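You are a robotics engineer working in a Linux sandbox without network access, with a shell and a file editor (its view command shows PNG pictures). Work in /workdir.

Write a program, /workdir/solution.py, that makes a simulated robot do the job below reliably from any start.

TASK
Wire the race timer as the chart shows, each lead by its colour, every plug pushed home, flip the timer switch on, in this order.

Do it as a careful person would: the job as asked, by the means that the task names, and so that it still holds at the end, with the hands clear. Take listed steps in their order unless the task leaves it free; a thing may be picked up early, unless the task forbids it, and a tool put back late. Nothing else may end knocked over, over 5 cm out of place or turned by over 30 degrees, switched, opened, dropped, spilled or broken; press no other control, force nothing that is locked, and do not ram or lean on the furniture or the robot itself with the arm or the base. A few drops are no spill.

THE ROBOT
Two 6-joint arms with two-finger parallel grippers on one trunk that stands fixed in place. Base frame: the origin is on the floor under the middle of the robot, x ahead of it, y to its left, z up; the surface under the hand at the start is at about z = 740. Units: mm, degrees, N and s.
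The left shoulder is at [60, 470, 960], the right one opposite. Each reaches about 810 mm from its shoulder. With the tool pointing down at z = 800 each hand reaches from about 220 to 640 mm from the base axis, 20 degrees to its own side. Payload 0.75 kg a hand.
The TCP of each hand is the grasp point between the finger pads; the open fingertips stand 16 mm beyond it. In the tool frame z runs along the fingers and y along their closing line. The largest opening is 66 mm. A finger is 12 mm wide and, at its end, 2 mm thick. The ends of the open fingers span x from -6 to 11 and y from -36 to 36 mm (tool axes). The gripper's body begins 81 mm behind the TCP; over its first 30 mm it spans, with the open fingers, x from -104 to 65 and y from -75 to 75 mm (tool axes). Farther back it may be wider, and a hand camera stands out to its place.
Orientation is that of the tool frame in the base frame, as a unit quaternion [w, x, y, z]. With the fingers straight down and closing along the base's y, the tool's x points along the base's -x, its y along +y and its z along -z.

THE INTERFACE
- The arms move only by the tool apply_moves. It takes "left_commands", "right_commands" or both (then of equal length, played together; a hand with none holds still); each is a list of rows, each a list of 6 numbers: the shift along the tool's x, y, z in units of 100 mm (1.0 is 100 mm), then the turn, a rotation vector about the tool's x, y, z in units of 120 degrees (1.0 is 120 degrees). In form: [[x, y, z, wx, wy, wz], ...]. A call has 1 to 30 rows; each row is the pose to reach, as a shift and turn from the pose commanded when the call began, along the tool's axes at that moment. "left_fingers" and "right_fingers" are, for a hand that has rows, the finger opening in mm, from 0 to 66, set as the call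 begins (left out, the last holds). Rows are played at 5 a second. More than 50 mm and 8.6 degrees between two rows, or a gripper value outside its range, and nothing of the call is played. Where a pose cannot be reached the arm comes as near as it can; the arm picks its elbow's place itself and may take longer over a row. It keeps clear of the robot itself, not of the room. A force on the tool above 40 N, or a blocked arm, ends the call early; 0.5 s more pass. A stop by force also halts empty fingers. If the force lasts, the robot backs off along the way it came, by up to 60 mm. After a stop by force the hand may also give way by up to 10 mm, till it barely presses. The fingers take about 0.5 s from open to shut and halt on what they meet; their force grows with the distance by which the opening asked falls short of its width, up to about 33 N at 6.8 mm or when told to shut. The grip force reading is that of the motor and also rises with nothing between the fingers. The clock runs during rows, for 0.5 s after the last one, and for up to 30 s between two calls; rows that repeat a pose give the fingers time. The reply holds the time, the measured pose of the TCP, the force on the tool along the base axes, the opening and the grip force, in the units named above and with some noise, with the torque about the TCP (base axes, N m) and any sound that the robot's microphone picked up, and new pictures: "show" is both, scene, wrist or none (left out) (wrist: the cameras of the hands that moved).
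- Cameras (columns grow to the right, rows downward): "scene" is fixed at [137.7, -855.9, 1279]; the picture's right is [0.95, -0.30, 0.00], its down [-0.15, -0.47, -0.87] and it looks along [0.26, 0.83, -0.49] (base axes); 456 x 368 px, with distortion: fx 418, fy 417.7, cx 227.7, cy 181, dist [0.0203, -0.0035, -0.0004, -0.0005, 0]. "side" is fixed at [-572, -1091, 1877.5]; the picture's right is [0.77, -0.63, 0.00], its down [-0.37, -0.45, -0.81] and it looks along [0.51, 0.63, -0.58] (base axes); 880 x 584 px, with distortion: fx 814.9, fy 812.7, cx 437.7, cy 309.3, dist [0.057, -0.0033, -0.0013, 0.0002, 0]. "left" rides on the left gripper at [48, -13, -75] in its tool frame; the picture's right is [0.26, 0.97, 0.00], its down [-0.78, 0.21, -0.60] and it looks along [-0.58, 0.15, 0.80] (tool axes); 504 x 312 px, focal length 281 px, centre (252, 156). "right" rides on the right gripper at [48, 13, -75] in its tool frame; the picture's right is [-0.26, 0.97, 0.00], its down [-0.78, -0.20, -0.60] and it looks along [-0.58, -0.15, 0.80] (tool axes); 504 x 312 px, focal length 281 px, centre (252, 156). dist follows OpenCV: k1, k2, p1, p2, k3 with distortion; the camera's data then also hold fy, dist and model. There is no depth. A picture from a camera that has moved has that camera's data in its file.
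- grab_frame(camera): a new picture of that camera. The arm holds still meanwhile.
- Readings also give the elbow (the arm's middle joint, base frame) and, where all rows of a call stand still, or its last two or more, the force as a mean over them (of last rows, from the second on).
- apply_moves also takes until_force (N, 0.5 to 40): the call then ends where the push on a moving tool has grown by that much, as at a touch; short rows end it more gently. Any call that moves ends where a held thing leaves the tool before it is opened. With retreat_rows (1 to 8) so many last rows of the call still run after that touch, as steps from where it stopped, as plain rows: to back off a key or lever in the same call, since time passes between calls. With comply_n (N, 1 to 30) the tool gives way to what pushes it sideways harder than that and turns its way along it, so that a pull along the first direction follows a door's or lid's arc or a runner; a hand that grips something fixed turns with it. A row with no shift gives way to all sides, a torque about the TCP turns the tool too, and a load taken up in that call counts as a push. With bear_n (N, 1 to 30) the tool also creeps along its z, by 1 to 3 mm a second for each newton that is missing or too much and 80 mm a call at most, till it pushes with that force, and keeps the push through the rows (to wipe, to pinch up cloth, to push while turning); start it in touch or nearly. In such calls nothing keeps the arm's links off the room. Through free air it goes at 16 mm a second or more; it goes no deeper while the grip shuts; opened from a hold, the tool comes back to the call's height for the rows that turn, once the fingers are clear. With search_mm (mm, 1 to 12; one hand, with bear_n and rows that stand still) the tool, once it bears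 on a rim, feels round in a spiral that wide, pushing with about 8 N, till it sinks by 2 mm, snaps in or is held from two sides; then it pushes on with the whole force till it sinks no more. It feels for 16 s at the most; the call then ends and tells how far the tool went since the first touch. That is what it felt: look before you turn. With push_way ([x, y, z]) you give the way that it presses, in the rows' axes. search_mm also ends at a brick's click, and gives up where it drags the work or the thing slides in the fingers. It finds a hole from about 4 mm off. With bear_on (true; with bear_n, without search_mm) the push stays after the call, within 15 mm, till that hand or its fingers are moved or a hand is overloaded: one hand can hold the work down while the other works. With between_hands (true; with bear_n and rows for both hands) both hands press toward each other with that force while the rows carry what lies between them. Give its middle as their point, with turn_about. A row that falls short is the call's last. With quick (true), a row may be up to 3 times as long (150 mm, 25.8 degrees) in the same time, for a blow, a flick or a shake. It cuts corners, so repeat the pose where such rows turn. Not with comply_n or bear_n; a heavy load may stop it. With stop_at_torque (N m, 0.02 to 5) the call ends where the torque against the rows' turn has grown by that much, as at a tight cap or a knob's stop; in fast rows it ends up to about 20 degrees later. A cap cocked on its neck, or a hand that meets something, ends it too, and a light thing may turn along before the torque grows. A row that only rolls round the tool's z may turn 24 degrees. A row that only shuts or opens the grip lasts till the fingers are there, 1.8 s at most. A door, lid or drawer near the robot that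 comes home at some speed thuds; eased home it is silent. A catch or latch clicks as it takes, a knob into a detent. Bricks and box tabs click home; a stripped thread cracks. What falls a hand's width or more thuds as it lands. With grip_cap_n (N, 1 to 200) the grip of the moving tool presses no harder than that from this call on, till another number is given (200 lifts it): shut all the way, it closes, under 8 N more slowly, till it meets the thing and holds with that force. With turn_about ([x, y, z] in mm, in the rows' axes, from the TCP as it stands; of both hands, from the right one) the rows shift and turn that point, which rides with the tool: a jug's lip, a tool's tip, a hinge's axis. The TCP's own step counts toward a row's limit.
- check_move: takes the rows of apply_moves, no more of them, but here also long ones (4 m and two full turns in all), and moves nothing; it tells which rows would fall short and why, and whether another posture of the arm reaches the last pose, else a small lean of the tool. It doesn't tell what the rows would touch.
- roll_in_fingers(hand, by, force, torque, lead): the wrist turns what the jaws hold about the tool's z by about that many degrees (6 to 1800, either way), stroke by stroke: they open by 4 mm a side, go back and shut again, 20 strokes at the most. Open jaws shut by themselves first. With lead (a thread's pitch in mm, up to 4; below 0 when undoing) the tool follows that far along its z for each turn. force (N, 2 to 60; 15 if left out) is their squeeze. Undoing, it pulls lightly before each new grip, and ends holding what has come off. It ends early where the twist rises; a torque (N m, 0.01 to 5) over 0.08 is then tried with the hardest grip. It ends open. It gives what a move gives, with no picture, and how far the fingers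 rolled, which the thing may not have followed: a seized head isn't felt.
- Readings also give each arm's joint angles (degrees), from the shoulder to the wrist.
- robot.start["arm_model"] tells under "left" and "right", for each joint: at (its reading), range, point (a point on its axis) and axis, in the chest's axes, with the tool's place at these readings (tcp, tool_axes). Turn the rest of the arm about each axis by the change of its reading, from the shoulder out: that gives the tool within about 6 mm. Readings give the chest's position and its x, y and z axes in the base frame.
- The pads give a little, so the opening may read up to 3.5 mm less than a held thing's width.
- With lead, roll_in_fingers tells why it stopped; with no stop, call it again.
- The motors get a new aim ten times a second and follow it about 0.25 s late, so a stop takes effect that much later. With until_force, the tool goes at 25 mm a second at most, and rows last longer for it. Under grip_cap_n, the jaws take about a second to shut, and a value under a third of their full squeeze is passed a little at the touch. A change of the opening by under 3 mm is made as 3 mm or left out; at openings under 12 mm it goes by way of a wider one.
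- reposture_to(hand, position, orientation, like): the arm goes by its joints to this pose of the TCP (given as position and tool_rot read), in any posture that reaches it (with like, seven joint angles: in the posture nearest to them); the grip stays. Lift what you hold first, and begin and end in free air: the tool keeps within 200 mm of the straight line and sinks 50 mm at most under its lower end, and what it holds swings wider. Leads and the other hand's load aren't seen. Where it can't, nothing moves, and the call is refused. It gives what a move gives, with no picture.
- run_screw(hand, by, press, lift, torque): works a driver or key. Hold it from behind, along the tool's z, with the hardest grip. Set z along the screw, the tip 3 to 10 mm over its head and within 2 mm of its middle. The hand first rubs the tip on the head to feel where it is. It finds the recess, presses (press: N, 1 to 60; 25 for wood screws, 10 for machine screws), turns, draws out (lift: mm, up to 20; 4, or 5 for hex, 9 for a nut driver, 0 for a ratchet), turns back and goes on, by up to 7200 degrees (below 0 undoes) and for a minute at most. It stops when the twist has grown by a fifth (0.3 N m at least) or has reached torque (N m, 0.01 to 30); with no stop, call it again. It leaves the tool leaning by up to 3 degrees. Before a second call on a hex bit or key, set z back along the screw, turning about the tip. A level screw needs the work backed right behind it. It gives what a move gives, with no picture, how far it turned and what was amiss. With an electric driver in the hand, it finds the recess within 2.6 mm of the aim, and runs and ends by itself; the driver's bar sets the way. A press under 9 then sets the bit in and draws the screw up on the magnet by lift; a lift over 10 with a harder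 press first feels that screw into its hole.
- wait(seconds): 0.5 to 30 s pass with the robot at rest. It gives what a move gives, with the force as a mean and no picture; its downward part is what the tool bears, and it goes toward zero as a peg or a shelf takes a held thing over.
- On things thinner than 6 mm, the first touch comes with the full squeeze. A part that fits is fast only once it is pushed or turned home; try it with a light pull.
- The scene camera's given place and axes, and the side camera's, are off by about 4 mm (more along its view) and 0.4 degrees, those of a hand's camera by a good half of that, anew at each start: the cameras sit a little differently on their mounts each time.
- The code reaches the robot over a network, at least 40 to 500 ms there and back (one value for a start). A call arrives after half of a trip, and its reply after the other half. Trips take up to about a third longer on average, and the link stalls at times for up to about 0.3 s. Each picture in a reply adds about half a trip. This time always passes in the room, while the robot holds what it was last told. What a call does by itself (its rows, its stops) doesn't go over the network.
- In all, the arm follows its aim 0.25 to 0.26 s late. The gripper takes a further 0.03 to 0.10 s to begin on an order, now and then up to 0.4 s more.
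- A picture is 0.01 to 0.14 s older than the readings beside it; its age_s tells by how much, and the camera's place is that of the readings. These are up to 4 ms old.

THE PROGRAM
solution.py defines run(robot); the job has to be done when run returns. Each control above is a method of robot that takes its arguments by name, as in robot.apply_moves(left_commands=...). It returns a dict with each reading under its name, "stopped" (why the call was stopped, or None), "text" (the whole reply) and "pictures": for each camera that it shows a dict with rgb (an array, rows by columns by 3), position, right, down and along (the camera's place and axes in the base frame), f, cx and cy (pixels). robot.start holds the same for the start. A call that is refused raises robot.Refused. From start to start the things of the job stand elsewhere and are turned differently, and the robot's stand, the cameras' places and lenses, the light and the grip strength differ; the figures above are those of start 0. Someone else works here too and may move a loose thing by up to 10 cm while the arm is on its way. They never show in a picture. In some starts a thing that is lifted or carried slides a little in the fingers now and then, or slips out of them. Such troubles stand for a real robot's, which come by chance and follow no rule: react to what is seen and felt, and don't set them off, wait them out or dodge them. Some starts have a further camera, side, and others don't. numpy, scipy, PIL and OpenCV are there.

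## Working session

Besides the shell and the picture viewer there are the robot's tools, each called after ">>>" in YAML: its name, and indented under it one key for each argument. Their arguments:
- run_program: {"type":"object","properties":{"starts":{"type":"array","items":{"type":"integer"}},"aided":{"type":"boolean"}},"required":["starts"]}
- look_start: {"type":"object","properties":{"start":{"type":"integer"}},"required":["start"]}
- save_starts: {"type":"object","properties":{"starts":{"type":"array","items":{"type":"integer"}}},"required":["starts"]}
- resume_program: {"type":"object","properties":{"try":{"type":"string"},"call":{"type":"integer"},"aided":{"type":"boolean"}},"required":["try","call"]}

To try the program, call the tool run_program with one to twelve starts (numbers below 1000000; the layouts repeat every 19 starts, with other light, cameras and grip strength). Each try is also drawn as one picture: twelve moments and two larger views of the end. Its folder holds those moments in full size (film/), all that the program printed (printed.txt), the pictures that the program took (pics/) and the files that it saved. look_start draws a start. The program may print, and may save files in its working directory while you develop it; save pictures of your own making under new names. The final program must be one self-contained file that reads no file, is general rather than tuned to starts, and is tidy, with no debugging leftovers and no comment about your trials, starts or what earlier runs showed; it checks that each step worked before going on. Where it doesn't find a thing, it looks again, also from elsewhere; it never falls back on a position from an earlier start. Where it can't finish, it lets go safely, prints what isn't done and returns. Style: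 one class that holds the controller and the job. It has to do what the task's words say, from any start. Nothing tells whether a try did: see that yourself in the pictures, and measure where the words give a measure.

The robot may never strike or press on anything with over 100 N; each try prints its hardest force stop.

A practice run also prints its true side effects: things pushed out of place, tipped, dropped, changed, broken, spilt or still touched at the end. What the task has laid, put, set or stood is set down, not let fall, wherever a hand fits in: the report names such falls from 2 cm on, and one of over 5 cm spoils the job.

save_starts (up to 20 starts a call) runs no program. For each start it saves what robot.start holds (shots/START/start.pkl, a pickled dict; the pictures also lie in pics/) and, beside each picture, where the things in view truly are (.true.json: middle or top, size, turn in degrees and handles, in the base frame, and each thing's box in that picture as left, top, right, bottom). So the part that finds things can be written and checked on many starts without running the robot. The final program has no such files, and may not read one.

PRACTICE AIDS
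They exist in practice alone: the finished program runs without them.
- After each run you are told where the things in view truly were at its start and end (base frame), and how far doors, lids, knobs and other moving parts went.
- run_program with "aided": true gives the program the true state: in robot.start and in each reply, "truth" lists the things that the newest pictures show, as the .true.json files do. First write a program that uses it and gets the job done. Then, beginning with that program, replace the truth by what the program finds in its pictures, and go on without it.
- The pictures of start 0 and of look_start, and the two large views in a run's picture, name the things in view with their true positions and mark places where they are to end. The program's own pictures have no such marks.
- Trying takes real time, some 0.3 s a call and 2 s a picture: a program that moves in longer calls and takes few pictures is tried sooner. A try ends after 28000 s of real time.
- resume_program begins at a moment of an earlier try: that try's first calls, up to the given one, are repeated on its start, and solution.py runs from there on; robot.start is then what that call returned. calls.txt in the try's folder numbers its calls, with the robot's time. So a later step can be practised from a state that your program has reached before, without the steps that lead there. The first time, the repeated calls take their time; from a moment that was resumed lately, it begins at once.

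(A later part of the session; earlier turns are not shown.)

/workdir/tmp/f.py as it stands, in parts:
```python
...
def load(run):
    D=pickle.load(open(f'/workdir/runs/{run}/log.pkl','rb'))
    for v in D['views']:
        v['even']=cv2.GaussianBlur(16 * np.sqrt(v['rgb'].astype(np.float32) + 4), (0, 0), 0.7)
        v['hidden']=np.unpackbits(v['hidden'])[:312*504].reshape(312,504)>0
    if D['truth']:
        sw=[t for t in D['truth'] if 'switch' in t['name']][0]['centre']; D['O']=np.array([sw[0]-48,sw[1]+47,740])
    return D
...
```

```bash
cd /workdir; cat parts/b_see.py; cat tmp/zoom.py tmp/t13.py tmp/t4.py
```

```text
# ---------------------------------------------------------------- pictures

def ramp(values, low, high):
    return np.clip((values - low) / (high - low), 0, 1)


def make_view(picture):
    """A picture with its camera's lens and its pose as given, in the base frame."""
    axes = Rotation.from_matrix(np.transpose([picture["right"], picture["down"], picture["along"]]))
    rgb = np.ascontiguousarray(picture["rgb"])
    return {"pose": pose(picture["position"], axes.as_matrix()), "rgb": rgb,
            "f": np.array([picture["f"], picture.get("fy", picture["f"])]),
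            "centre": np.array([picture["cx"], picture["cy"]]) - 0.5, "dist": picture.get("dist"),
            "even": cv2.GaussianBlur(16 * np.sqrt(rgb.astype(np.float32) + 4), (0, 0), 0.7),
            "hidden": np.zeros(rgb.shape[:2], bool)}


def project(view, points, camera=None):
    camera = view["pose"] if camera is None else camera
    local = (np.asarray(points, float) - camera[:3, 3]) @ camera[:3, :3]
    flat = local[..., :2] / np.maximum(local[..., 2:], 1.0)
    if view["dist"] is not None:
        k1, k2, p1, p2 = view["dist"][:4]
        x, y = flat[..., 0], flat[..., 1]
        r = np.minimum(x * x + y * y, 2.0)
        gain = 1 + k1 * r + k2 * r * r
        flat = np.stack([x * gain + 2 * p1 * x * y + p2 * (r + 2 * x * x),
                         y * gain + p1 * (r + 2 * y * y) + 2 * p2 * x * y], -1)
    return flat * view["f"] + view["centre"]


def in_sight(view, pixels, border=3):
    """Which pixels lie in the picture and are not hidden by the robot's own hand."""
    height, width = view["hidden"].shape
    column, row = np.moveaxis(np.round(np.clip(pixels, -1e4, 1e4)).astype(int), -1, 0)
    inside = (column >= border) & (column < width - border) & (row >= border) & (row < height - border)
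    return inside & ~view["hidden"][np.clip(row, 0, height - 1), np.clip(column, 0, width - 1)]


def sample(image, pixels):
    """The image's values at any array of (column, row) places."""
    flat = pixels.reshape(-1, 2).astype(np.float32)
    padded = np.vstack([flat, np.zeros((512 - len(flat) % 512, 2), np.float32)]).reshape(-1, 512, 2)
    values = cv2.remap(image, padded, None, cv2.INTER_LINEAR, borderMode=cv2.BORDER_REPLICATE)
    return values.reshape((-1,) + image.shape[2:])[:len(flat)].reshape(pixels.shape[:-1] + image.shape[2:])


def finger_mask(hand, opening, shape, margin, shift=np.zeros(3)):
    """The pixels that the fingers hide from a camera that sits off its place by shift, in its own axes."""
    mask, shift = np.zeros(shape, np.uint8), shift * (SIDE[hand], 1, 1)
    openings = sorted(FINGER_OUTLINES)
    for finger in (0, 1):
        outlines = np.array([FINGER_OUTLINES[known][finger] for known in openings], float)
        outline = np.apply_along_axis(lambda values: np.interp(opening, openings, values), 0, outlines)
        depth = np.interp(outline[:, 1:], (100, 312), (95, 50))
        outline += ((outline - (252, 156)) * shift[2] - 281 * shift[:2]) / depth
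        cv2.fillPoly(mask, [np.round(outline).astype(np.int32)], 1)
    mask = cv2.dilate(mask, cv2.getStructuringElement(cv2.MORPH_ELLIPSE, (2 * margin + 1,) * 2)) > 0
    return mask if hand == "left" else mask[:, ::-1].copy()


def block_edges(low, high, radius, eye, spacing):
    """Points on the edges of a rounded block that the eye sees, their tangents and weights."""
    points, tangents, weights = [], [], []
    for along in range(3):
        first, second = (along + 1) % 3, (along + 2) % 3
        span = high[along] - low[along] - 2.4 * radius
        count = max(2, int(span / spacing))
        for side_1, side_2 in ((-1, -1), (-1, 1), (1, -1), (1, 1)):
            line = np.zeros((count, 3))
            line[:, along] = low[along] + 1.2 * radius + span * (np.arange(count) + 0.5) / count
            line[:, first] = high[first] - radius if side_1 > 0 else low[first] + radius
            line[:, second] = high[second] - radius if side_2 > 0 else low[second] + radius
            sight = eye - line[0]
            sees_1, sees_2 = side_1 * sight[first] > radius, side_2 * sight[second] > radius
            if not (sees_1 or sees_2):
                continue
            normal = np.zeros(3)
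            if sees_1 and sees_2:
                normal[[first, second]] = side_1, side_2
            else:
                sign = side_1 * side_2 * (1 if sees_1 else -1)
                normal[[first, second]] = -sign * sight[second], sign * sight[first]
            points.append(line + radius * normal / np.linalg.norm(normal))
            tangents.append(np.tile(np.eye(3)[along], (count, 1)))
            weights.append(np.full(count, 0.5 if sees_1 and sees_2 else 1.0))
    return np.vstack(points), np.vstack(tangents), np.concatenate(weights)


def behind_block(points, eye, low, high):
    rays = np.where(np.abs(points - eye) < 1e-9, 1e-9, points - eye)
    one, other = (low - eye) / rays, (high - eye) / rays
    enter, leave = np.minimum(one, other).max(-1), np.maximum(one, other).min(-1)
    return (enter < leave) & (enter < 1) & (leave > 0)


def edge_normals(view, points, tangents, camera=None):
    pixels = project(view, points, camera)
    along = project(view, points + 0.5 * tangents, camera) - pixels
    along /= np.linalg.norm(along, axis=1, keepdims=True) + 1e-9
    return pixels, np.c_[-along[:, 1], along[:, 0]]


def find_edges(view, pixels, normals, reach):
    """The clearest edge within reach across each pixel: where it is, and its contrast."""
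    steps = np.arange(-reach - 1, reach + 1.01, 0.5)
    across = pixels[:, None] + normals[:, None] * steps[:, None]
    along = np.c_[normals[:, 1], -normals[:, 0]][:, None]
    profile = sum(sample(view["even"], across + along * side) for side in (-1.5, 0, 1.5)) / 3
    slope, steps = np.linalg.norm(profile[:, 2:] - profile[:, :-2], axis=2), steps[1:-1]
    merit = np.minimum(slope, 25 + 0.2 * slope) * np.exp(-0.5 * (steps / reach) ** 2)
    merit[:, 1:-1] *= (slope[:, 1:-1] >= slope[:, 2:]) & (slope[:, 1:-1] >= slope[:, :-2])
    merit[:, [0, -1]] = 0
    rows, best = np.arange(len(pixels)), np.clip(merit.argmax(1), 1, len(steps) - 2)
    distance = steps[best] + 0.5 * peak(slope[rows, best - 1], slope[rows, best], slope[rows, best + 1])
    found = pixels + normals * distance[:, None]
    return found, slope[rows, best] * ((merit[rows, best] > 2.5) & in_sight(view, found))


def edge_maps(image, seen, faint, clear, blur):
    """How much each pixel lies on an edge, for normals that are 15 degrees apart from the row's direction on."""
    right, down = cv2.Sobel(image, -1, 1, 0) / 8, cv2.Sobel(image, -1, 0, 1) / 8
    total, excess, mixed = [part.sum(2) / 2 for part in (right ** 2 + down ** 2, right ** 2 - down ** 2, 2 * right * down)]
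    maps = []
    for angle in np.arange(12) * np.pi / 6:
        swing = excess * math.cos(angle) + mixed * math.sin(angle)
        edge = ramp(np.sqrt(abs(total + swing)) - 1.5 * np.sqrt(abs(total - swing)), faint, clear) * np.float32(seen)
        maps.append(cv2.GaussianBlur(cv2.dilate(edge, np.ones((3, 3), np.uint8)), (0, 0), blur))
    return np.array(maps)


def peak(before, top, after):
    """Place of the peak of a parabola through three neighbouring values."""
    return 0.5 * np.clip((before - after) / np.minimum(before - 2 * top + after, -1e-9), -1, 1)


def robust_fit(residuals, weights, scale, values, information):
    """Values that keep weighted residuals small, outliers aside, against a prior centred on zero."""
    for _ in range(4):
        errors = residuals(values)
        jacobian = np.transpose([(residuals(values + change) - errors) / 1e-3
                                 for change in 1e-3 * np.eye(len(values))])
        trust = weights ** 2 / (1 + (errors / scale) ** 2)
        gained = jacobian.T @ (jacobian * trust[:, None])
        values = values - np.linalg.solve(gained + information,
                                          jacobian.T @ (trust * errors) + information @ values)
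    return values, gained, residuals(values)


def fit_mount(view):
    """How far a hand's camera sits from its given place, by the open fingertips; the view is in tool axes."""
    corners = np.array([(11.2, 42.2, 0), (TIP_REAR, 35, 15.7), (TIP_REAR, 33, 15.7),
                        (TIP_FRONT, 33, 15.7), (-4.5, 33, 0)])
    lines = [corners[[first, first + 1]] * (1, side, 1) for side in (-1, 1) for first in (0, 2, 3)]
    points = np.vstack([np.linspace(*line, 12)[2:-2] for line in lines])
    tangents = np.repeat([unit(line[1] - line[0]) for line in lines], 8, axis=0)
    normals = edge_normals(view, points, tangents)[1]
    shifts = np.reshape(np.meshgrid(*[np.arange(-9.0, 9.1)] * 3), (3, -1)).T
    pixels = project(view, points - shifts[:, None])
    grey = cv2.GaussianBlur(view["even"].mean(2), (0, 0), 1.0)
    contrast = np.abs(sample(grey, pixels + 1.5 * normals) - sample(grey, pixels - 1.5 * normals))
    shift = shifts[np.minimum(contrast, 30).mean(1).argmax()]
    for reach in (4, 2, 2):
        found, contrast = find_edges(view, project(view, points - shift), normals, reach)
        shift = robust_fit(lambda values: ((project(view, points - values) - found) * normals).sum(1),
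                           np.minimum(1, contrast / 10), 0.3 * reach, shift, np.eye(3) / 9)[0]
    return shift


# ---------------------------------------------------------------- finding the boxes

def box_bounds():
    return [(np.array([0, y - width / 2, BOX_FOOT]), np.array([BOX_DEPTH, y + width / 2, BOX_HEIGHT]))
            for _, y, width in BOXES]


def socket_place(name):
    return np.array([0.0, SOCKETS[name][0], SOCKET_HEIGHT])


def box_edges(camera, spacing):
    eye, bounds, parts = camera[:3, 3], box_bounds(), []
    for index, (low, high) in enumerate(bounds):
        points, tangents, weights = block_edges(low, high, BOX_RADIUS, eye, spacing)
        seen = (points - eye) @ camera[:3, 2] > 30
        for other in bounds[:index] + bounds[index + 1:]:
            seen &= ~behind_block(points, eye, *other)
        parts.append((points[seen], tangents[seen], (weights * np.where(points[:, 2] < 5, 0.6, 1))[seen]))
    return [np.concatenate(part) for part in zip(*parts)]


def find_hole(view, camera, name, reach):
    """The pixel of an empty socket within reach (mm) of where the camera pose puts it, or None."""
    middle, colour = socket_place(name), SOCKETS[name][1]
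    sight = middle - camera[:3, 3]
    distance = np.linalg.norm(sight)
    half_width, half_height = HOLES[colour]
    if sight[0] < 0.3 * distance or distance > 330 or sight @ camera[:3, 2] < 30:
        return None
    zoom = 4
    columns, rows, slack = int((half_width + 2.5) * zoom), int((half_height + 2.5) * zoom), int(reach * zoom)
    y, z = np.meshgrid(np.arange(-columns - slack, columns + slack + 1) / zoom,
                       np.arange(-rows - slack, rows + slack + 1) / zoom)
    face = sample(view["rgb"].astype(np.float32).mean(2),
                  project(view, middle + np.stack([0 * y, y, z], -1), camera))
    y, z = y[slack:-slack, slack:-slack], z[slack:-slack, slack:-slack]
    outside = (np.maximum(abs(y) - half_width, abs(z) - half_height) if colour == "grey"
               else np.hypot(y, z) - half_width)
    light = (outside > 0) & (outside < 0.8) if name == "battery" else outside > 0
    pattern = cv2.GaussianBlur(light.astype(np.float32), (0, 0), 0.8 * zoom * distance / view["f"][0])
    match = cv2.matchTemplate(face, pattern, cv2.TM_CCOEFF_NORMED)
    _, likeness, _, (column, row) = cv2.minMaxLoc(match)
    if likeness < 0.7 or not (0 < column < 2 * slack and 0 < row < 2 * slack):
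        return None
    middle = middle + np.array([0, column + peak(*match[row, column - 1:column + 2]) - slack,
                                row + peak(*match[row - 1:row + 2, column]) - slack]) / zoom
    corners = [(0, a * half_width, b * half_height) for a in (-1, 1) for b in (-1, 1)]
    return project(view, middle, camera) if in_sight(view, project(view, middle + corners, camera)).all() else None


def face_marks(view):
    """Points on the boxes' plain lower fronts, and for each box a map of where the picture looks like that."""
    colours = colour_maps(view["rgb"])
    soft = cv2.GaussianBlur(view["even"], (0, 0), 1.0)
    busy = np.hypot(cv2.Sobel(soft, -1, 1, 0), cv2.Sobel(soft, -1, 0, 1)).max(2) / 8
    plain = 1 - ramp(cv2.dilate(busy, np.ones((3, 3), np.uint8)), 2, 6)
    colours["white"] = colours["grey"] = 1 - np.max([colours[name] for name in ("black", "yellow", "green")], 0)
    maps = np.array([(2 * plain * colours[colour] - 1) * ~view["hidden"] for colour, _, _ in BOXES])
    marks = np.array([(0, y + side, z, index) for index, (_, y, width) in enumerate(BOXES)
                      for side in np.arange(12 - width / 2, width / 2 - 10, 12) for z in (12, 21, 30)])
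    return marks[:, :3], marks[:, 3].astype(int), maps


def search_boxes(view, spread, count):
    """The likeliest steps of the camera, of up to spread degrees, that lay the boxes on the picture."""
    camera = view["pose"]
    edges = edge_maps(cv2.GaussianBlur(view["even"], (0, 0), 1.0), ~view["hidden"], 0, 12, 1.5)
    points, tangents, _ = box_edges(camera, 10)
    normals = edge_normals(view, points, tangents)[1]
    slants = np.round(np.arctan2(normals[:, 1], normals[:, 0]) / np.pi * 12).astype(int) % 12
    marks, boxes, faces = face_marks(view)
    maps = np.pad(np.vstack([edges, 0.5 * faces]), ((0, 0), (1, 1), (1, 1)))
    points, kinds = np.vstack([points, marks]), np.r_[slants, len(edges) + boxes]
    near = (np.abs(project(view, points) - view["centre"]) < view["centre"] + 50).all(1)
    local = place(inverse(camera), points[near]).astype(np.float32)
    grid = np.arange(-spread, spread + 0.1, 0.7)
    turns = np.reshape(np.meshgrid(grid, grid, np.arange(-4, 5) * spread / 6), (3, -1)).T
    depths, scores = np.array([0.0, -1.2, 1.2, -2.4, 2.4]) * spread, []
    for depth in depths:
        turned = (local - np.float32([0, 0, depth])) @ turn(turns).astype(np.float32)
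        pixels = np.round(turned[..., :2] / turned[..., 2:] * view["f"] + view["centre"]).astype(int) + 1
        scores.append(maps[kinds[near], np.clip(pixels[..., 1], 0, maps.shape[1] - 1),
                           np.clip(pixels[..., 0], 0, maps.shape[2] - 1)].sum(1))
    depths, scores, steps = depths[np.argmax(scores, 0)], np.max(scores, 0), []
    for _ in range(count):
        best = scores.argmax()
        steps.append(np.r_[camera[:3, 2] * depths[best], camera[:3, :3] @ turns[best]])
        scores[np.linalg.norm((turns - turns[best])[:, :2], axis=1) < 2.5] = -np.inf
    return steps


def fit_boxes(view, step, covariance, reaches, empty):
    """Correct the camera's pose by the boxes' edges and empty sockets.

    Gives the step from the view's pose, the information gained, how many edge points fit,
    how many were looked for, and the sockets that were found.
    """
    for reach in reaches:
        camera = nudge(view["pose"], step)
        points, tangents, weights = box_edges(camera, 4)
        pixels, normals = edge_normals(view, points, tangents, camera)
        seen = in_sight(view, pixels)
        points, pixels, normals, weights = points[seen], pixels[seen], normals[seen], weights[seen]
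        found, contrast = find_edges(view, pixels, normals, reach)
        holes = {name: find_hole(view, camera, name, 0.7 * reach + 0.5) for name in empty}
        holes = {name: pixel for name, pixel in holes.items() if pixel is not None}
        places = np.reshape([socket_place(name) for name in holes], (-1, 3))
        spots = np.reshape(list(holes.values()), (-1, 2))

        def residuals(values):
            moved = nudge(view["pose"], values)
            return np.r_[((project(view, points, moved) - found) * normals).sum(1),
                         (project(view, places, moved) - spots).ravel()]

        trust = np.r_[0.5 * weights * np.minimum(1, contrast / 10), np.full(spots.size, 4.0)]
        step, gained, errors = robust_fit(residuals, trust, 0.3 * reach, step, np.linalg.inv(covariance))
    fitting = ((np.abs(errors[:len(points)]) < 1.0) & (contrast > 0)).sum()
    return step, gained, fitting, len(points), list(holes)


def colour_maps(rgb):
    """How much each pixel looks like each colour of the job, from 0 to 1."""
    level = np.log(cv2.GaussianBlur(rgb.astype(np.float32), (0, 0), 0.6) + 12)
    lit = level.mean(2) > np.median(level.mean(2))
    plain = lit & (np.ptp(level, axis=2) < 0.35)
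    level = level - np.median(level[plain if plain.any() else lit], axis=0)
    red, green, blue = np.moveaxis(level, -1, 0)
    neutral = 1 - ramp(np.ptp(level, axis=2), 0.25, 0.45)
    return {"red": ramp(red - np.maximum(green, blue), 0.35, 0.65),
            "blue": ramp(blue - red, 0.35, 0.7) * ramp(blue - green, 0.1, 0.25),
            "green": ramp(green - np.maximum(red, blue), 0.2, 0.45),
            "yellow": ramp(green - blue, 0.45, 0.8) * ramp(red - green, -0.1, 0.05),
            "black": ramp(-level.max(2), 0.6, 0.9) * neutral,
            "white": ramp(level.min(2), -0.3, 0.15) * neutral,
            "grey": neutral * (1 - ramp(-level.max(2), 0.8, 1.1))}


def guess_boxes(views, table):
    """The pose of the boxes' frame in the base frame that fits their colours in the views best."""
    spots = {colour: np.array([(x, y + side * width, z) for side in np.linspace(-0.4, 0.4, 5)
                               for x, z in ((0, 15), (0, 45), (12, BOX_HEIGHT), (55, BOX_HEIGHT))])
             for colour, y, width in BOXES}
    worth = {"yellow": 1.5, "black": 0.5, "white": 0.7, "grey": 0.3, "green": 2.0}
    maps = [colour_maps(view["rgb"]) for view in views]
    best = np.array([520.0, 0.0, 0.0])
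    for spans, counts, blur in (((240, 320, 24), (25, 33, 9), 3.0), ((20, 20, 4), (11, 11, 9), 1.5)):
        guesses = best + np.reshape(np.meshgrid(*map(np.linspace, np.negative(spans), spans, counts)), (3, -1)).T
        axes = turn(guesses[:, 2:] * (0, 0, 1))
        origins = np.c_[guesses[:, :2], np.full(len(guesses), table)]
        scores = np.zeros(len(guesses))
        for colour, points in spots.items():
            points = np.einsum("nij,pj->npi", axes, points) + origins[:, None]
            for view, likeness in zip(views, maps):
                pixels = project(view, points)
                values = sample(cv2.GaussianBlur(likeness[colour], (0, 0), blur), pixels)
                scores += view.get("worth", 1.0) * worth[colour] * (values * in_sight(view, pixels)).mean(1)
        best = guesses[scores.argmax()]
    return heading_pose((best[0], best[1], table), best[2]), scores.max()


def find_knob(view):
    """The y of the switch's red knob, or None."""
    ys = np.arange(SWITCH_ON - 16, SWITCH_ON + 32, 0.5)
    pixels = project(view, np.c_[np.full(len(ys), SWITCH_X - 5), ys, np.full(len(ys), BOX_HEIGHT + 7)])
    red = sample(colour_maps(view["rgb"])["red"], pixels) > 0.5
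    return ys[red].mean() if in_sight(view, pixels).all() and 14 < red.sum() < 40 else None
import sys,pickle,numpy as np,cv2
from PIL import Image
D=pickle.load(open(sys.argv[1]+'/log.pkl','rb')); V=D['views']
idx=[int(a) for a in sys.argv[2:]] or range(len(V)); ims=[]
for a in idx:
    v=V[a]; c=(252 if v['hand']=='right' else 252); im=(255*(v['rgb'][50:230,c-60:c+60]/255.)**.8).astype(np.uint8)
    im=cv2.resize(im,None,fx=2.5,fy=2.5,interpolation=cv2.INTER_CUBIC); cv2.putText(im,f"{a} {v['tag']}",(2,14),0,.5,(255,0,255)); ims.append(im)
n=6
while len(ims)%n and len(ims)>n: ims.append(ims[0]*0)
Image.fromarray(np.vstack([np.hstack(ims[i:i+n]) for i in range(0,len(ims),n)])).save('/workdir/tmp/z.png')
from f import *
D=load(sys.argv[1]); ims=[]; col=sys.argv[2]
for i in map(int,sys.argv[3:]):
    v=D['views'][i]; im=(255*(v['rgb']/255.)**.7).astype(np.uint8); cv2.putText(im,f"{i} {v['tag']} {v['hand']}",(2,305),0,.5,(0,255,0)); ims.append(im)
    if 'held' in v:
        P=v['held'][0]
        for u in project(v,place(P,plug_edges(col,place(inverse(P),v['pose'][:3,3]))[0][::3])): cv2.circle(im,tuple(np.round(u).astype(int)),0,(255,0,255),-1)
    print(i,'fit %.2f'%v['held'][1] if 'held' in v else '',[(np.array(c['centre'])-D['O'],c['yaw']+90,c['tilt']) for c in v['truth'] or [] if c['name']==col+' plug'])
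sheet(ims,3)
from f import *
run=sys.argv[1]; D=pickle.load(open(f'../runs/{run}/log.pkl','rb'))
for rng in sys.argv[2:]:
    a,b=map(int,rng.split('-')); T0=None
    for h,aim,rd,T,r,n in D['calls']:
        if a<=n<=b:
            if T0 is None: T0=T
            d=offset(T0,T); tip=place(T@inverse(T0),T0[:3,3]+(25,0,-10))-(T0[:3,3]+(25,0,-10))
            print(n,'tip',tip,'rot',d[3:],'aim',offset(rd,aim)[:3],'F',r[h+'_force'],'T',r[h+'_ft_torque'],'w',r[h+'_gripper_width'],'z %.1f'%T[2,3],r['stopped'] and 'STOP')
    print()
print([k for k in r if not k.startswith(('left','right'))])
```

```bash
cd /workdir/tmp; export OMP_NUM_THREADS=1 OPENBLAS_NUM_THREADS=1; python t4.py 018_start3 175-190 | cut -c1-230; python t13.py 018_start3 grey 0 1 2 3 4 5 6 7 8 11 12 13
```

```text
175 tip [0. 0. 0.] rot [0. 0. 0.] aim [ 6.9 -7.5  4.6] F [-10.1, -5.3, 1.9] T [0.07, -0.07, 0.08] w 16.8 z 46.7 None
176 tip [-12.4   4.3  -7.5] rot [ 0.8  1.1 -0.4] aim [-0.9 -2.5 12.7] F [4.8, 4.5, -3.0] T [-0.12, 0.02, -0.01] w 16.8 z 39.7 None
177 tip [-15.8  -3.7  11.7] rot [ 0.4 -0.6 -0.5] aim [ 0.9 -3.8  0.9] F [-4.0, -4.0, 0.1] T [0.08, -0.08, 0.06] w 16.8 z 58.2 None
179 tip [ 0.1 -3.7  8.9] rot [ 0.2 -0.5 -0.3] aim [ 3.5 -5.1  1.9] F [-5.4, -4.2, 1.7] T [0.09, -0.07, 0.08] w 16.8 z 55.4 None
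180 tip [ 1.7 -4.3  9.2] rot [ 0.  -0.7 -0.1] aim [ 16.1 -16.6   5.8] F [-9.1, -2.3, 0.5] T [0.11, 0.05, 0.04] w 16.8 z 55.6 None
181 tip [ 6.4 -4.8  9. ] rot [ 1.2 -0.2 -0.6] aim [ 16.6 -16.5   9.2] F [-10.4, -2.3, -2.4] T [0.19, 0.08, 0.19] w 16.8 z 55.6 None
182 tip [ 6.7 -4.5  8.8] rot [ 1.1 -0.  -0.4] aim [ 29.9 -24.   13.3] F [-20.2, -5.9, 1.7] T [0.2, 0.2, 0.15] w 16.8 z 55.5 None
183 tip [ 6.8 -4.4  8.6] rot [ 1.   0.2 -0.3] aim [ 38.8 -31.4  17.4] F [-24.3, -5.4, -0.9] T [0.08, 0.14, 0.25] w 16.8 z 55.5 None
184 tip [ 6.8 -4.3  8.7] rot [ 1.  -0.  -0.3] aim [ 45.4 -36.9  20.9] F [-27.9, -7.0, -0.4] T [0.12, 0.26, 0.15] w 16.8 z 55.4 None
185 tip [ 6.8 -4.2  8.7] rot [ 1.1 -0.1 -0.3] aim [ 52.  -42.5  24.5] F [-31.3, -4.3, -2.9] T [0.14, 0.24, 0.21] w 16.8 z 55.4 None
186 tip [ 6.6 -4.7  8.5] rot [ 1.5  0.9 -0.4] aim [0.5 0.7 1.8] F [-6.4, -7.7, 10.1] T [-0.22, -0.11, 0.1] w 16.8 z 55.6 None
187 tip [ 4.7 -5.8  9.1] rot [ 3.9 -0.5 -1.3] aim [-24.3   3.4   5.3] F [29.7, 17.0, -12.8] T [-0.04, -0.18, 0.11] w 16.9 z 55.6 None
188 tip [ 5.3 -5.3  8.3] rot [ 4.3  0.3 -1.3] aim [-0.2 -0.2  2.3] F [-5.7, -6.9, 4.2] T [-0.23, -0.13, 0.12] w 16.9 z 55.1 None
189 tip [-6.4 -1.6 11.3] rot [ 4.5 -0.1 -1.4] aim [0. 0. 0.] F [-9.6, -3.7, 3.3] T [-0.06, 0.06, 0.07] w 17.1 z 58.0 STOP

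['stopped', 'text', 'clock', 'chest position', 'chest axes', 'stops so far', 'stopped in row 3 (right hand)']
0  [(array([-199.,  -66.,   10.]), 138.0, 90), (array([-112.,   43.,    9.]), 178.0, 90)]
1 fit 0.80 [(array([-199.,  -66.,   10.]), 138.0, 90), (array([-112.,   43.,    9.]), 178.0, 90)]
2 fit 0.60 [(array([-199.,  -66.,   10.]), 138.0, 90), (array([-112.,   43.,    9.]), 178.0, 90)]
3  [(array([-143.,  -90.,   14.]), 43.0, 89), (array([-136.,  -27.,   10.]), 72.0, 89)]
4 fit 0.75 [(array([-143.,  -90.,   14.]), 43.0, 89), (array([-136.,  -27.,   10.]), 72.0, 89)]
5 fit 0.68 [(array([-143.,  -90.,   14.]), 43.0, 89), (array([-136.,  -27.,   10.]), 72.0, 89)]
6 fit 0.91 [(array([-143.,  -90.,   13.]), 46.0, 88), (array([-136.,  -26.,   10.]), 71.0, 89)]
7 fit 0.75 [(array([-143.,  -90.,   13.]), 46.0, 88), (array([-136.,  -26.,   10.]), 71.0, 89)]
8 fit 0.84 [(array([-147.,  -89.,   10.]), 46.0, 75), (array([-140.,  -28.,   42.]), 70.0, 87)]
11 fit 0.79 [(array([-166., -216.,   12.]), 195.0, 78), (array([ -37., -175.,   42.]), 0.0, 88)]
12 fit 0.87 [(array([-167., -220.,   12.]), 196.0, 78), (array([ -38., -175.,   40.]), -1.0, 89)]
13 fit 0.85 [(array([-169., -223.,   12.]), 196.0, 78), (array([ -38., -174.,   43.]), -1.0, 90)]
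```

View /workdir/tmp/z.png

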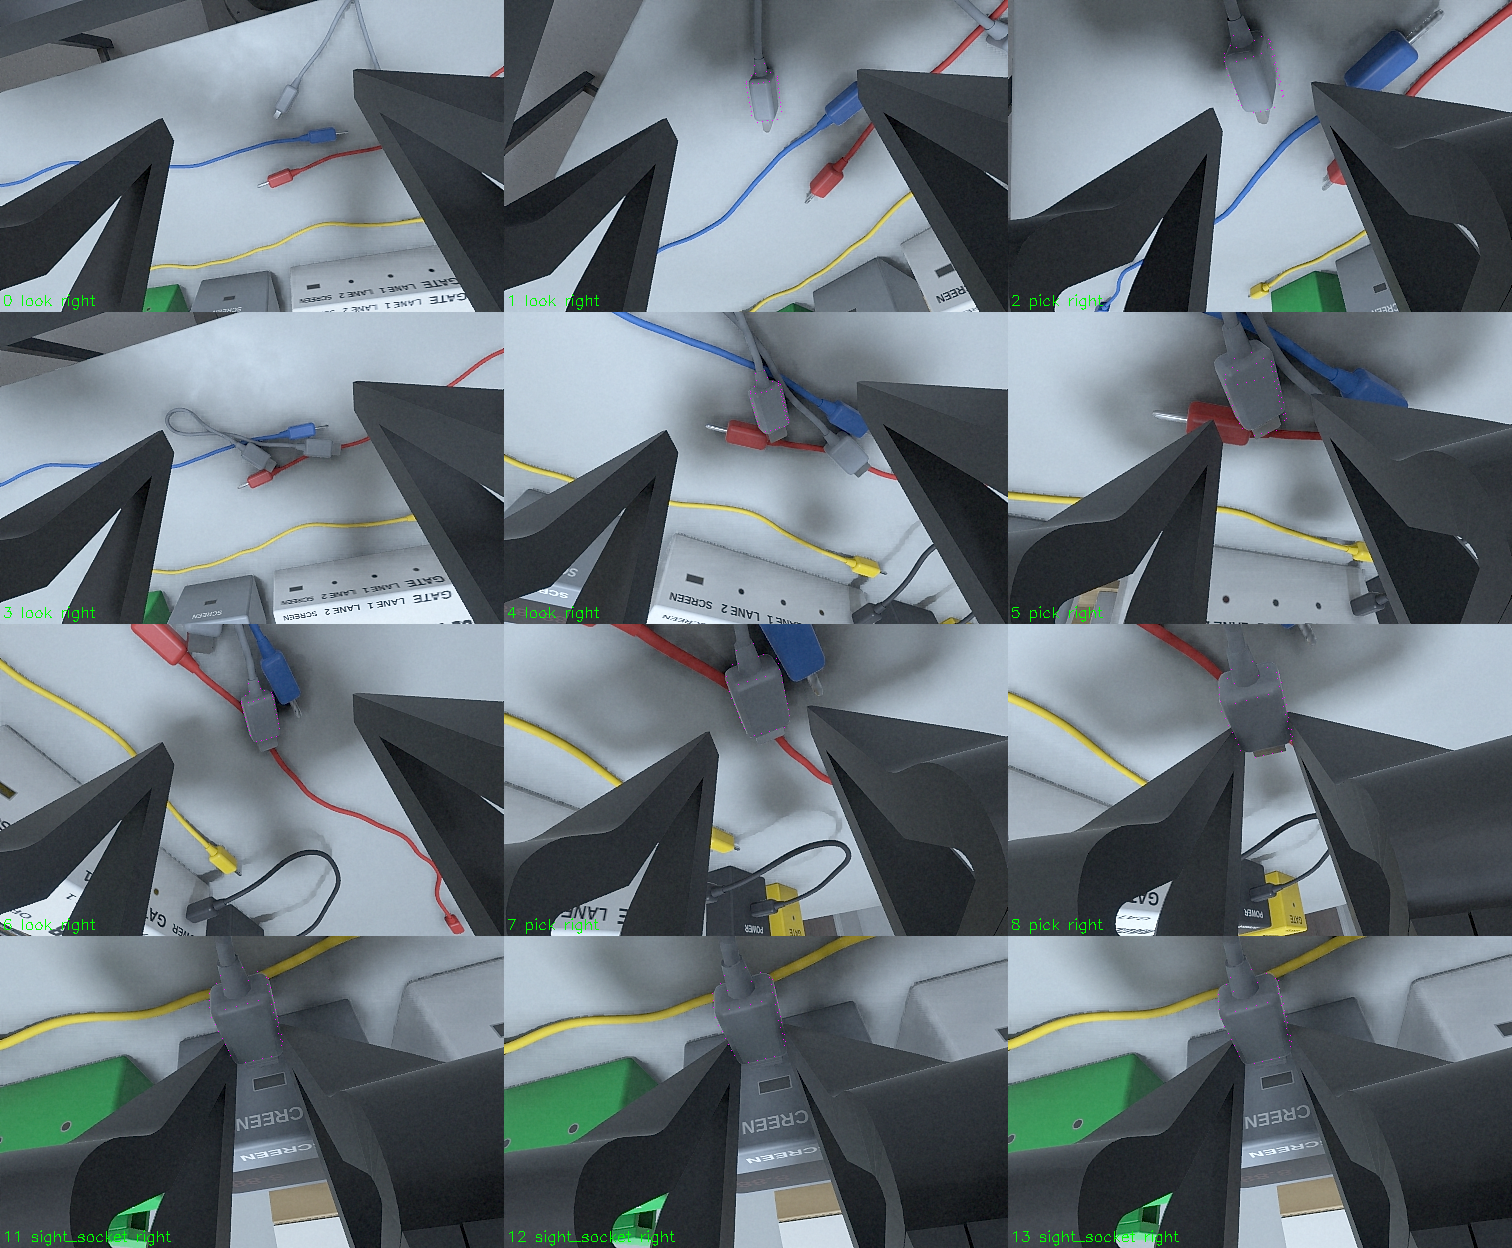

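View /workdir/runs/018_start3/film.png

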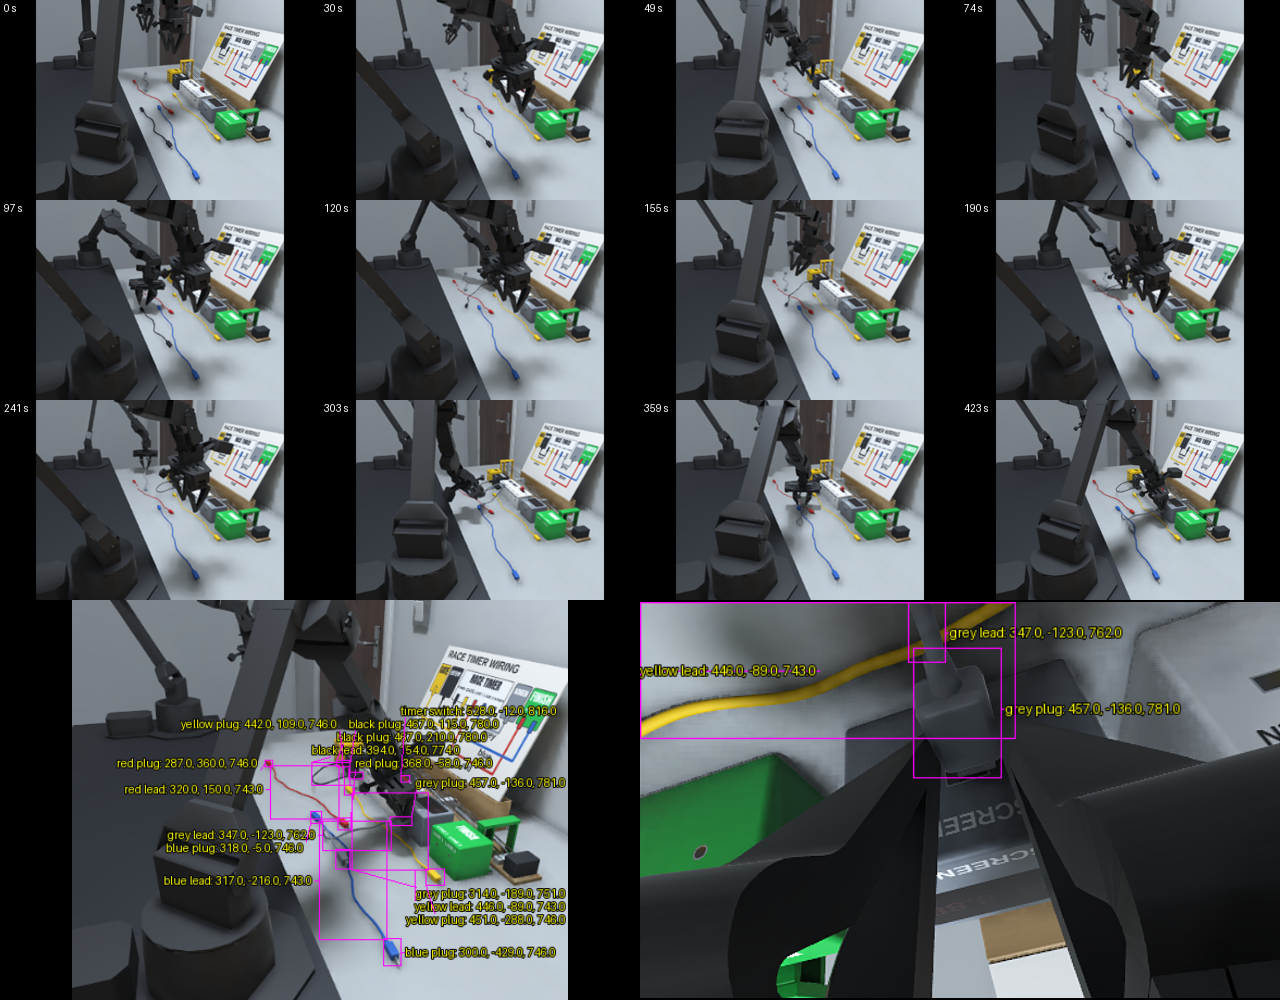

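```bash
cd /workdir/tmp; python - <<'E'
import pickle
D=pickle.load(open('../runs/018_start3/log.pkl','rb'))
for h,aim,rd,T,r,n in D['calls']:
    if n>=179: print(n,[l for l in r['text'].split('\n') if not l.startswith(('left','right','chest','clock'))], r['right_grip_force'])
E
cat ../runs/018_start3/printed.txt | tail -20; grep -h "push\|IN " ../runs/017_*/trace.txt | sed 's/array//g; s/  */ /g' | cut -c1-200
```

```text
179 [] 32.9
180 [] 32.6
181 [] 32.2
182 [] 33.3
183 [] 32.8
184 [] 33.3
185 [] 32.6
186 [] 33.0
187 [] 33.0
188 [] 33.2
189 ['stops so far: 1, the hardest at 40 N', 'stopped in row 3 (right hand): the force on the tool passed its limit at 40 N (the readings are from after the stop); the commanded pose is now the measured one'] 33.0
Traceback (most recent call last):
  File "solution.py", line 9, in run
    except RuntimeError as e: j.let_go()
                              ~~~~~~~~^^
  File "/workdir/core.py", line 1487, in let_go
    self.carry(hand, [plug])
    ~~~~~~~~~~^^^^^^^^^^^^^^
  File "/workdir/core.py", line 1306, in carry
    self.travel(hand, tools, min(tool[2, 3] for tool in tools), 22)
    ~~~~~~~~~~~^^^^^^^^^^^^^^^^^^^^^^^^^^^^^^^^^^^^^^^^^^^^^^^^^^^^
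  File "/workdir/core.py", line 1018, in travel
    self.follow(hand, path[1:], fingers)
    ~~~~~~~~~~~^^^^^^^^^^^^^^^^^^^^^^^^^
  File "/workdir/core.py", line 979, in follow
    raise RuntimeError("the %s arm was stopped on its way" % hand)
RuntimeError: the right arm was stopped on its way
[152 #80 v28] push 0:0.7 4:1.4 8:2.4 8r:4.7 11r:9.3S 
[155 #83 v29] IN battery (([-14. , 0.1, 0. ]), 0.0, 91)
[218 #111 v36] push 0:0.7 4:1.4 8:3.5 8r:6.1 11r:9.7S 
[221 #114 v37] IN timer power (([-14., 0., -1.]), -1.0, 94)
[301 #151 v45] push 0:0.9 4:1.2 8:2.4 8r:5.3 11r:8.4S 
[304 #154 v46] IN screen (([-15. , -0.5, -1. ]), 0.0, 94)
[138 #64 v24] push 0:0.1 4:0.9 8:1.8 8r:4.7 11r:9.3S 
[142 #67 v25] IN battery (([-13. , 0.1, 0. ]), 0.0, 89)
[220 #99 v34] push 0:0.0 4:0.7 8:1.3 8r:4.2 11r:9.3S 
[223 #102 v35] IN timer power (([-13., 0., 0.]), 0.0, 89)
[171 #80 v27] push 0:0.0 4:0.7 8:2.3 8r:4.4 11r:5.6 15:6.1(-16,-0,0) 15r:9.5S 
[174 #83 v28] IN battery (([-13. , 0.1, -1. ]), 0.0, 92)
[251 #117 v35] push 0:-0.2 4:0.9 8:2.3 8r:5.2 11r:6.2 15:6.2(-17,3,-1) 15r:7.0 19:7.1(-23,2,-2) 19r:7.6 23:7.8(-25,2,0) 23r:7.0 STOP
[293 #136 v36] push 0:2.6 4:2.7 8:2.9 8r:5.2 11r:6.4 15:6.4(-18,4,-2) 15r:7.9 19:7.7(-19,-0,-6) 19r:9.0 23:8.9(-21,-1,-4) 23r:11.1 26:11.2(-20,-0,-6) 26r:14.7 29:14.8(-18,-3,-7) 29r:17.0 
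[330 #154 v40] push 0:4.0 4:10.2 8:11.6 8r:11.8 11r:11.9 15:12.1(-23,-0,-1) 15r:12.1 19:11.5(2,-2,0) STOP
[364 #170 v44] push 0:3.6 4:11.2 8:11.6 8r:11.6 11r:11.8 15:11.0(2,-3,0) STOP
[388 #182 v46] push 0:2.9 4:11.5 8:11.7 8r:11.7 11r:11.9 15:11.2(2,-2,0) STOP
[426 #200 v50] push 0:2.3 4:11.2 8:11.9 8r:12.0 11r:12.0 15:12.2(-23,0,1) 15r:11.9 19:11.3(0,-1,0) STOP
[463 #218 v54] push 0:2.2 4:11.3 8:11.8 8r:11.9 11r:12.0 15:11.9(-22,1,-2) 15r:12.0 19:11.3(2,-2,0) STOP
[536 #254 v59] push 0:-0.7 4:-0.6 8:0.3 8r:1.8 11r:5.8 15:5.8(-15,2,-6) 15r:7.2 19:7.1(-20,3,-2) 19r:7.3 23:7.4(-26,2,-1) 23r:5.1 STOP
[570 #270 v61] push 0:0.5 4:0.5 8:0.8 8r:3.0 11r:3.4 15:3.4(-20,4,-1) 15r:3.6 19:3.4(-23,-1,-4) 19r:3.9 23:3.0(1,-1,1) STOP
[599 #284 v62] push 0:2.3 4:3.0 8:3.1 8r:3.3 11r:3.4 15:3.5(-21,4,1) 15r:3.9 19:3.8(-23,-2,-1) 19r:3.7 23:3.1(1,-1,-0) STOP
[637 #302 v65] push 0:2.6 4:2.9 8:3.1 8r:3.3 11r:3.4 15:3.5(-18,1,1) 15r:3.4 19:3.6(-21,-3,-0) 19r:3.5 23:2.8(1,-1,0) STOP
[675 #320 v68] push 0:1.7 4:3.6 8:3.7 8r:3.7 11r:3.9 15:4.0(-20,1,1) 15r:4.1 19:4.2(-24,1,-3) 19r:4.0 23:3.2(1,-1,-0) STOP
[714 #339 v72] push 0:2.7 4:4.1 8:4.4 8r:4.3 11r:4.3 15:4.6(-19,-1,4) 15r:4.4 19:4.5(-27,3,-1) 19r:4.2 STOP
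[743 #353 v73] push 0:2.6 4:3.0 8:3.1 8r:3.2 11r:3.2 15:3.2(-18,3,-2) 15r:3.3 19:3.4(-20,-1,1) 19r:3.3 23:2.7(1,-0,-0) STOP
[804 #383 v78] push 0:-1.3 4:-1.0 8:-0.8 8r:0.0 11r:1.1 
[823 #392 v79] push 0:-0.8 4:-0.3 8:0.7 8r:1.6 11r:2.5 
[843 #401 v80] push 0:-0.3 4:-0.3 8:-0.0 8r:1.1 11r:1.8 
[862 #410 v81] push 0:0.6 4:0.7 8:0.8 8r:0.8 11r:1.1 
[881 #419 v82] push 0:0.6 4:0.6 8:0.6 8r:0.3 11r:0.6 
[900 #428 v83] push 0:0.2 4:0.2 8:0.2 8r:0.4 11r:0.7 
[920 #437 v84] push 0:0.6 4:0.6 8:0.8 8r:1.2 11r:1.3 
```

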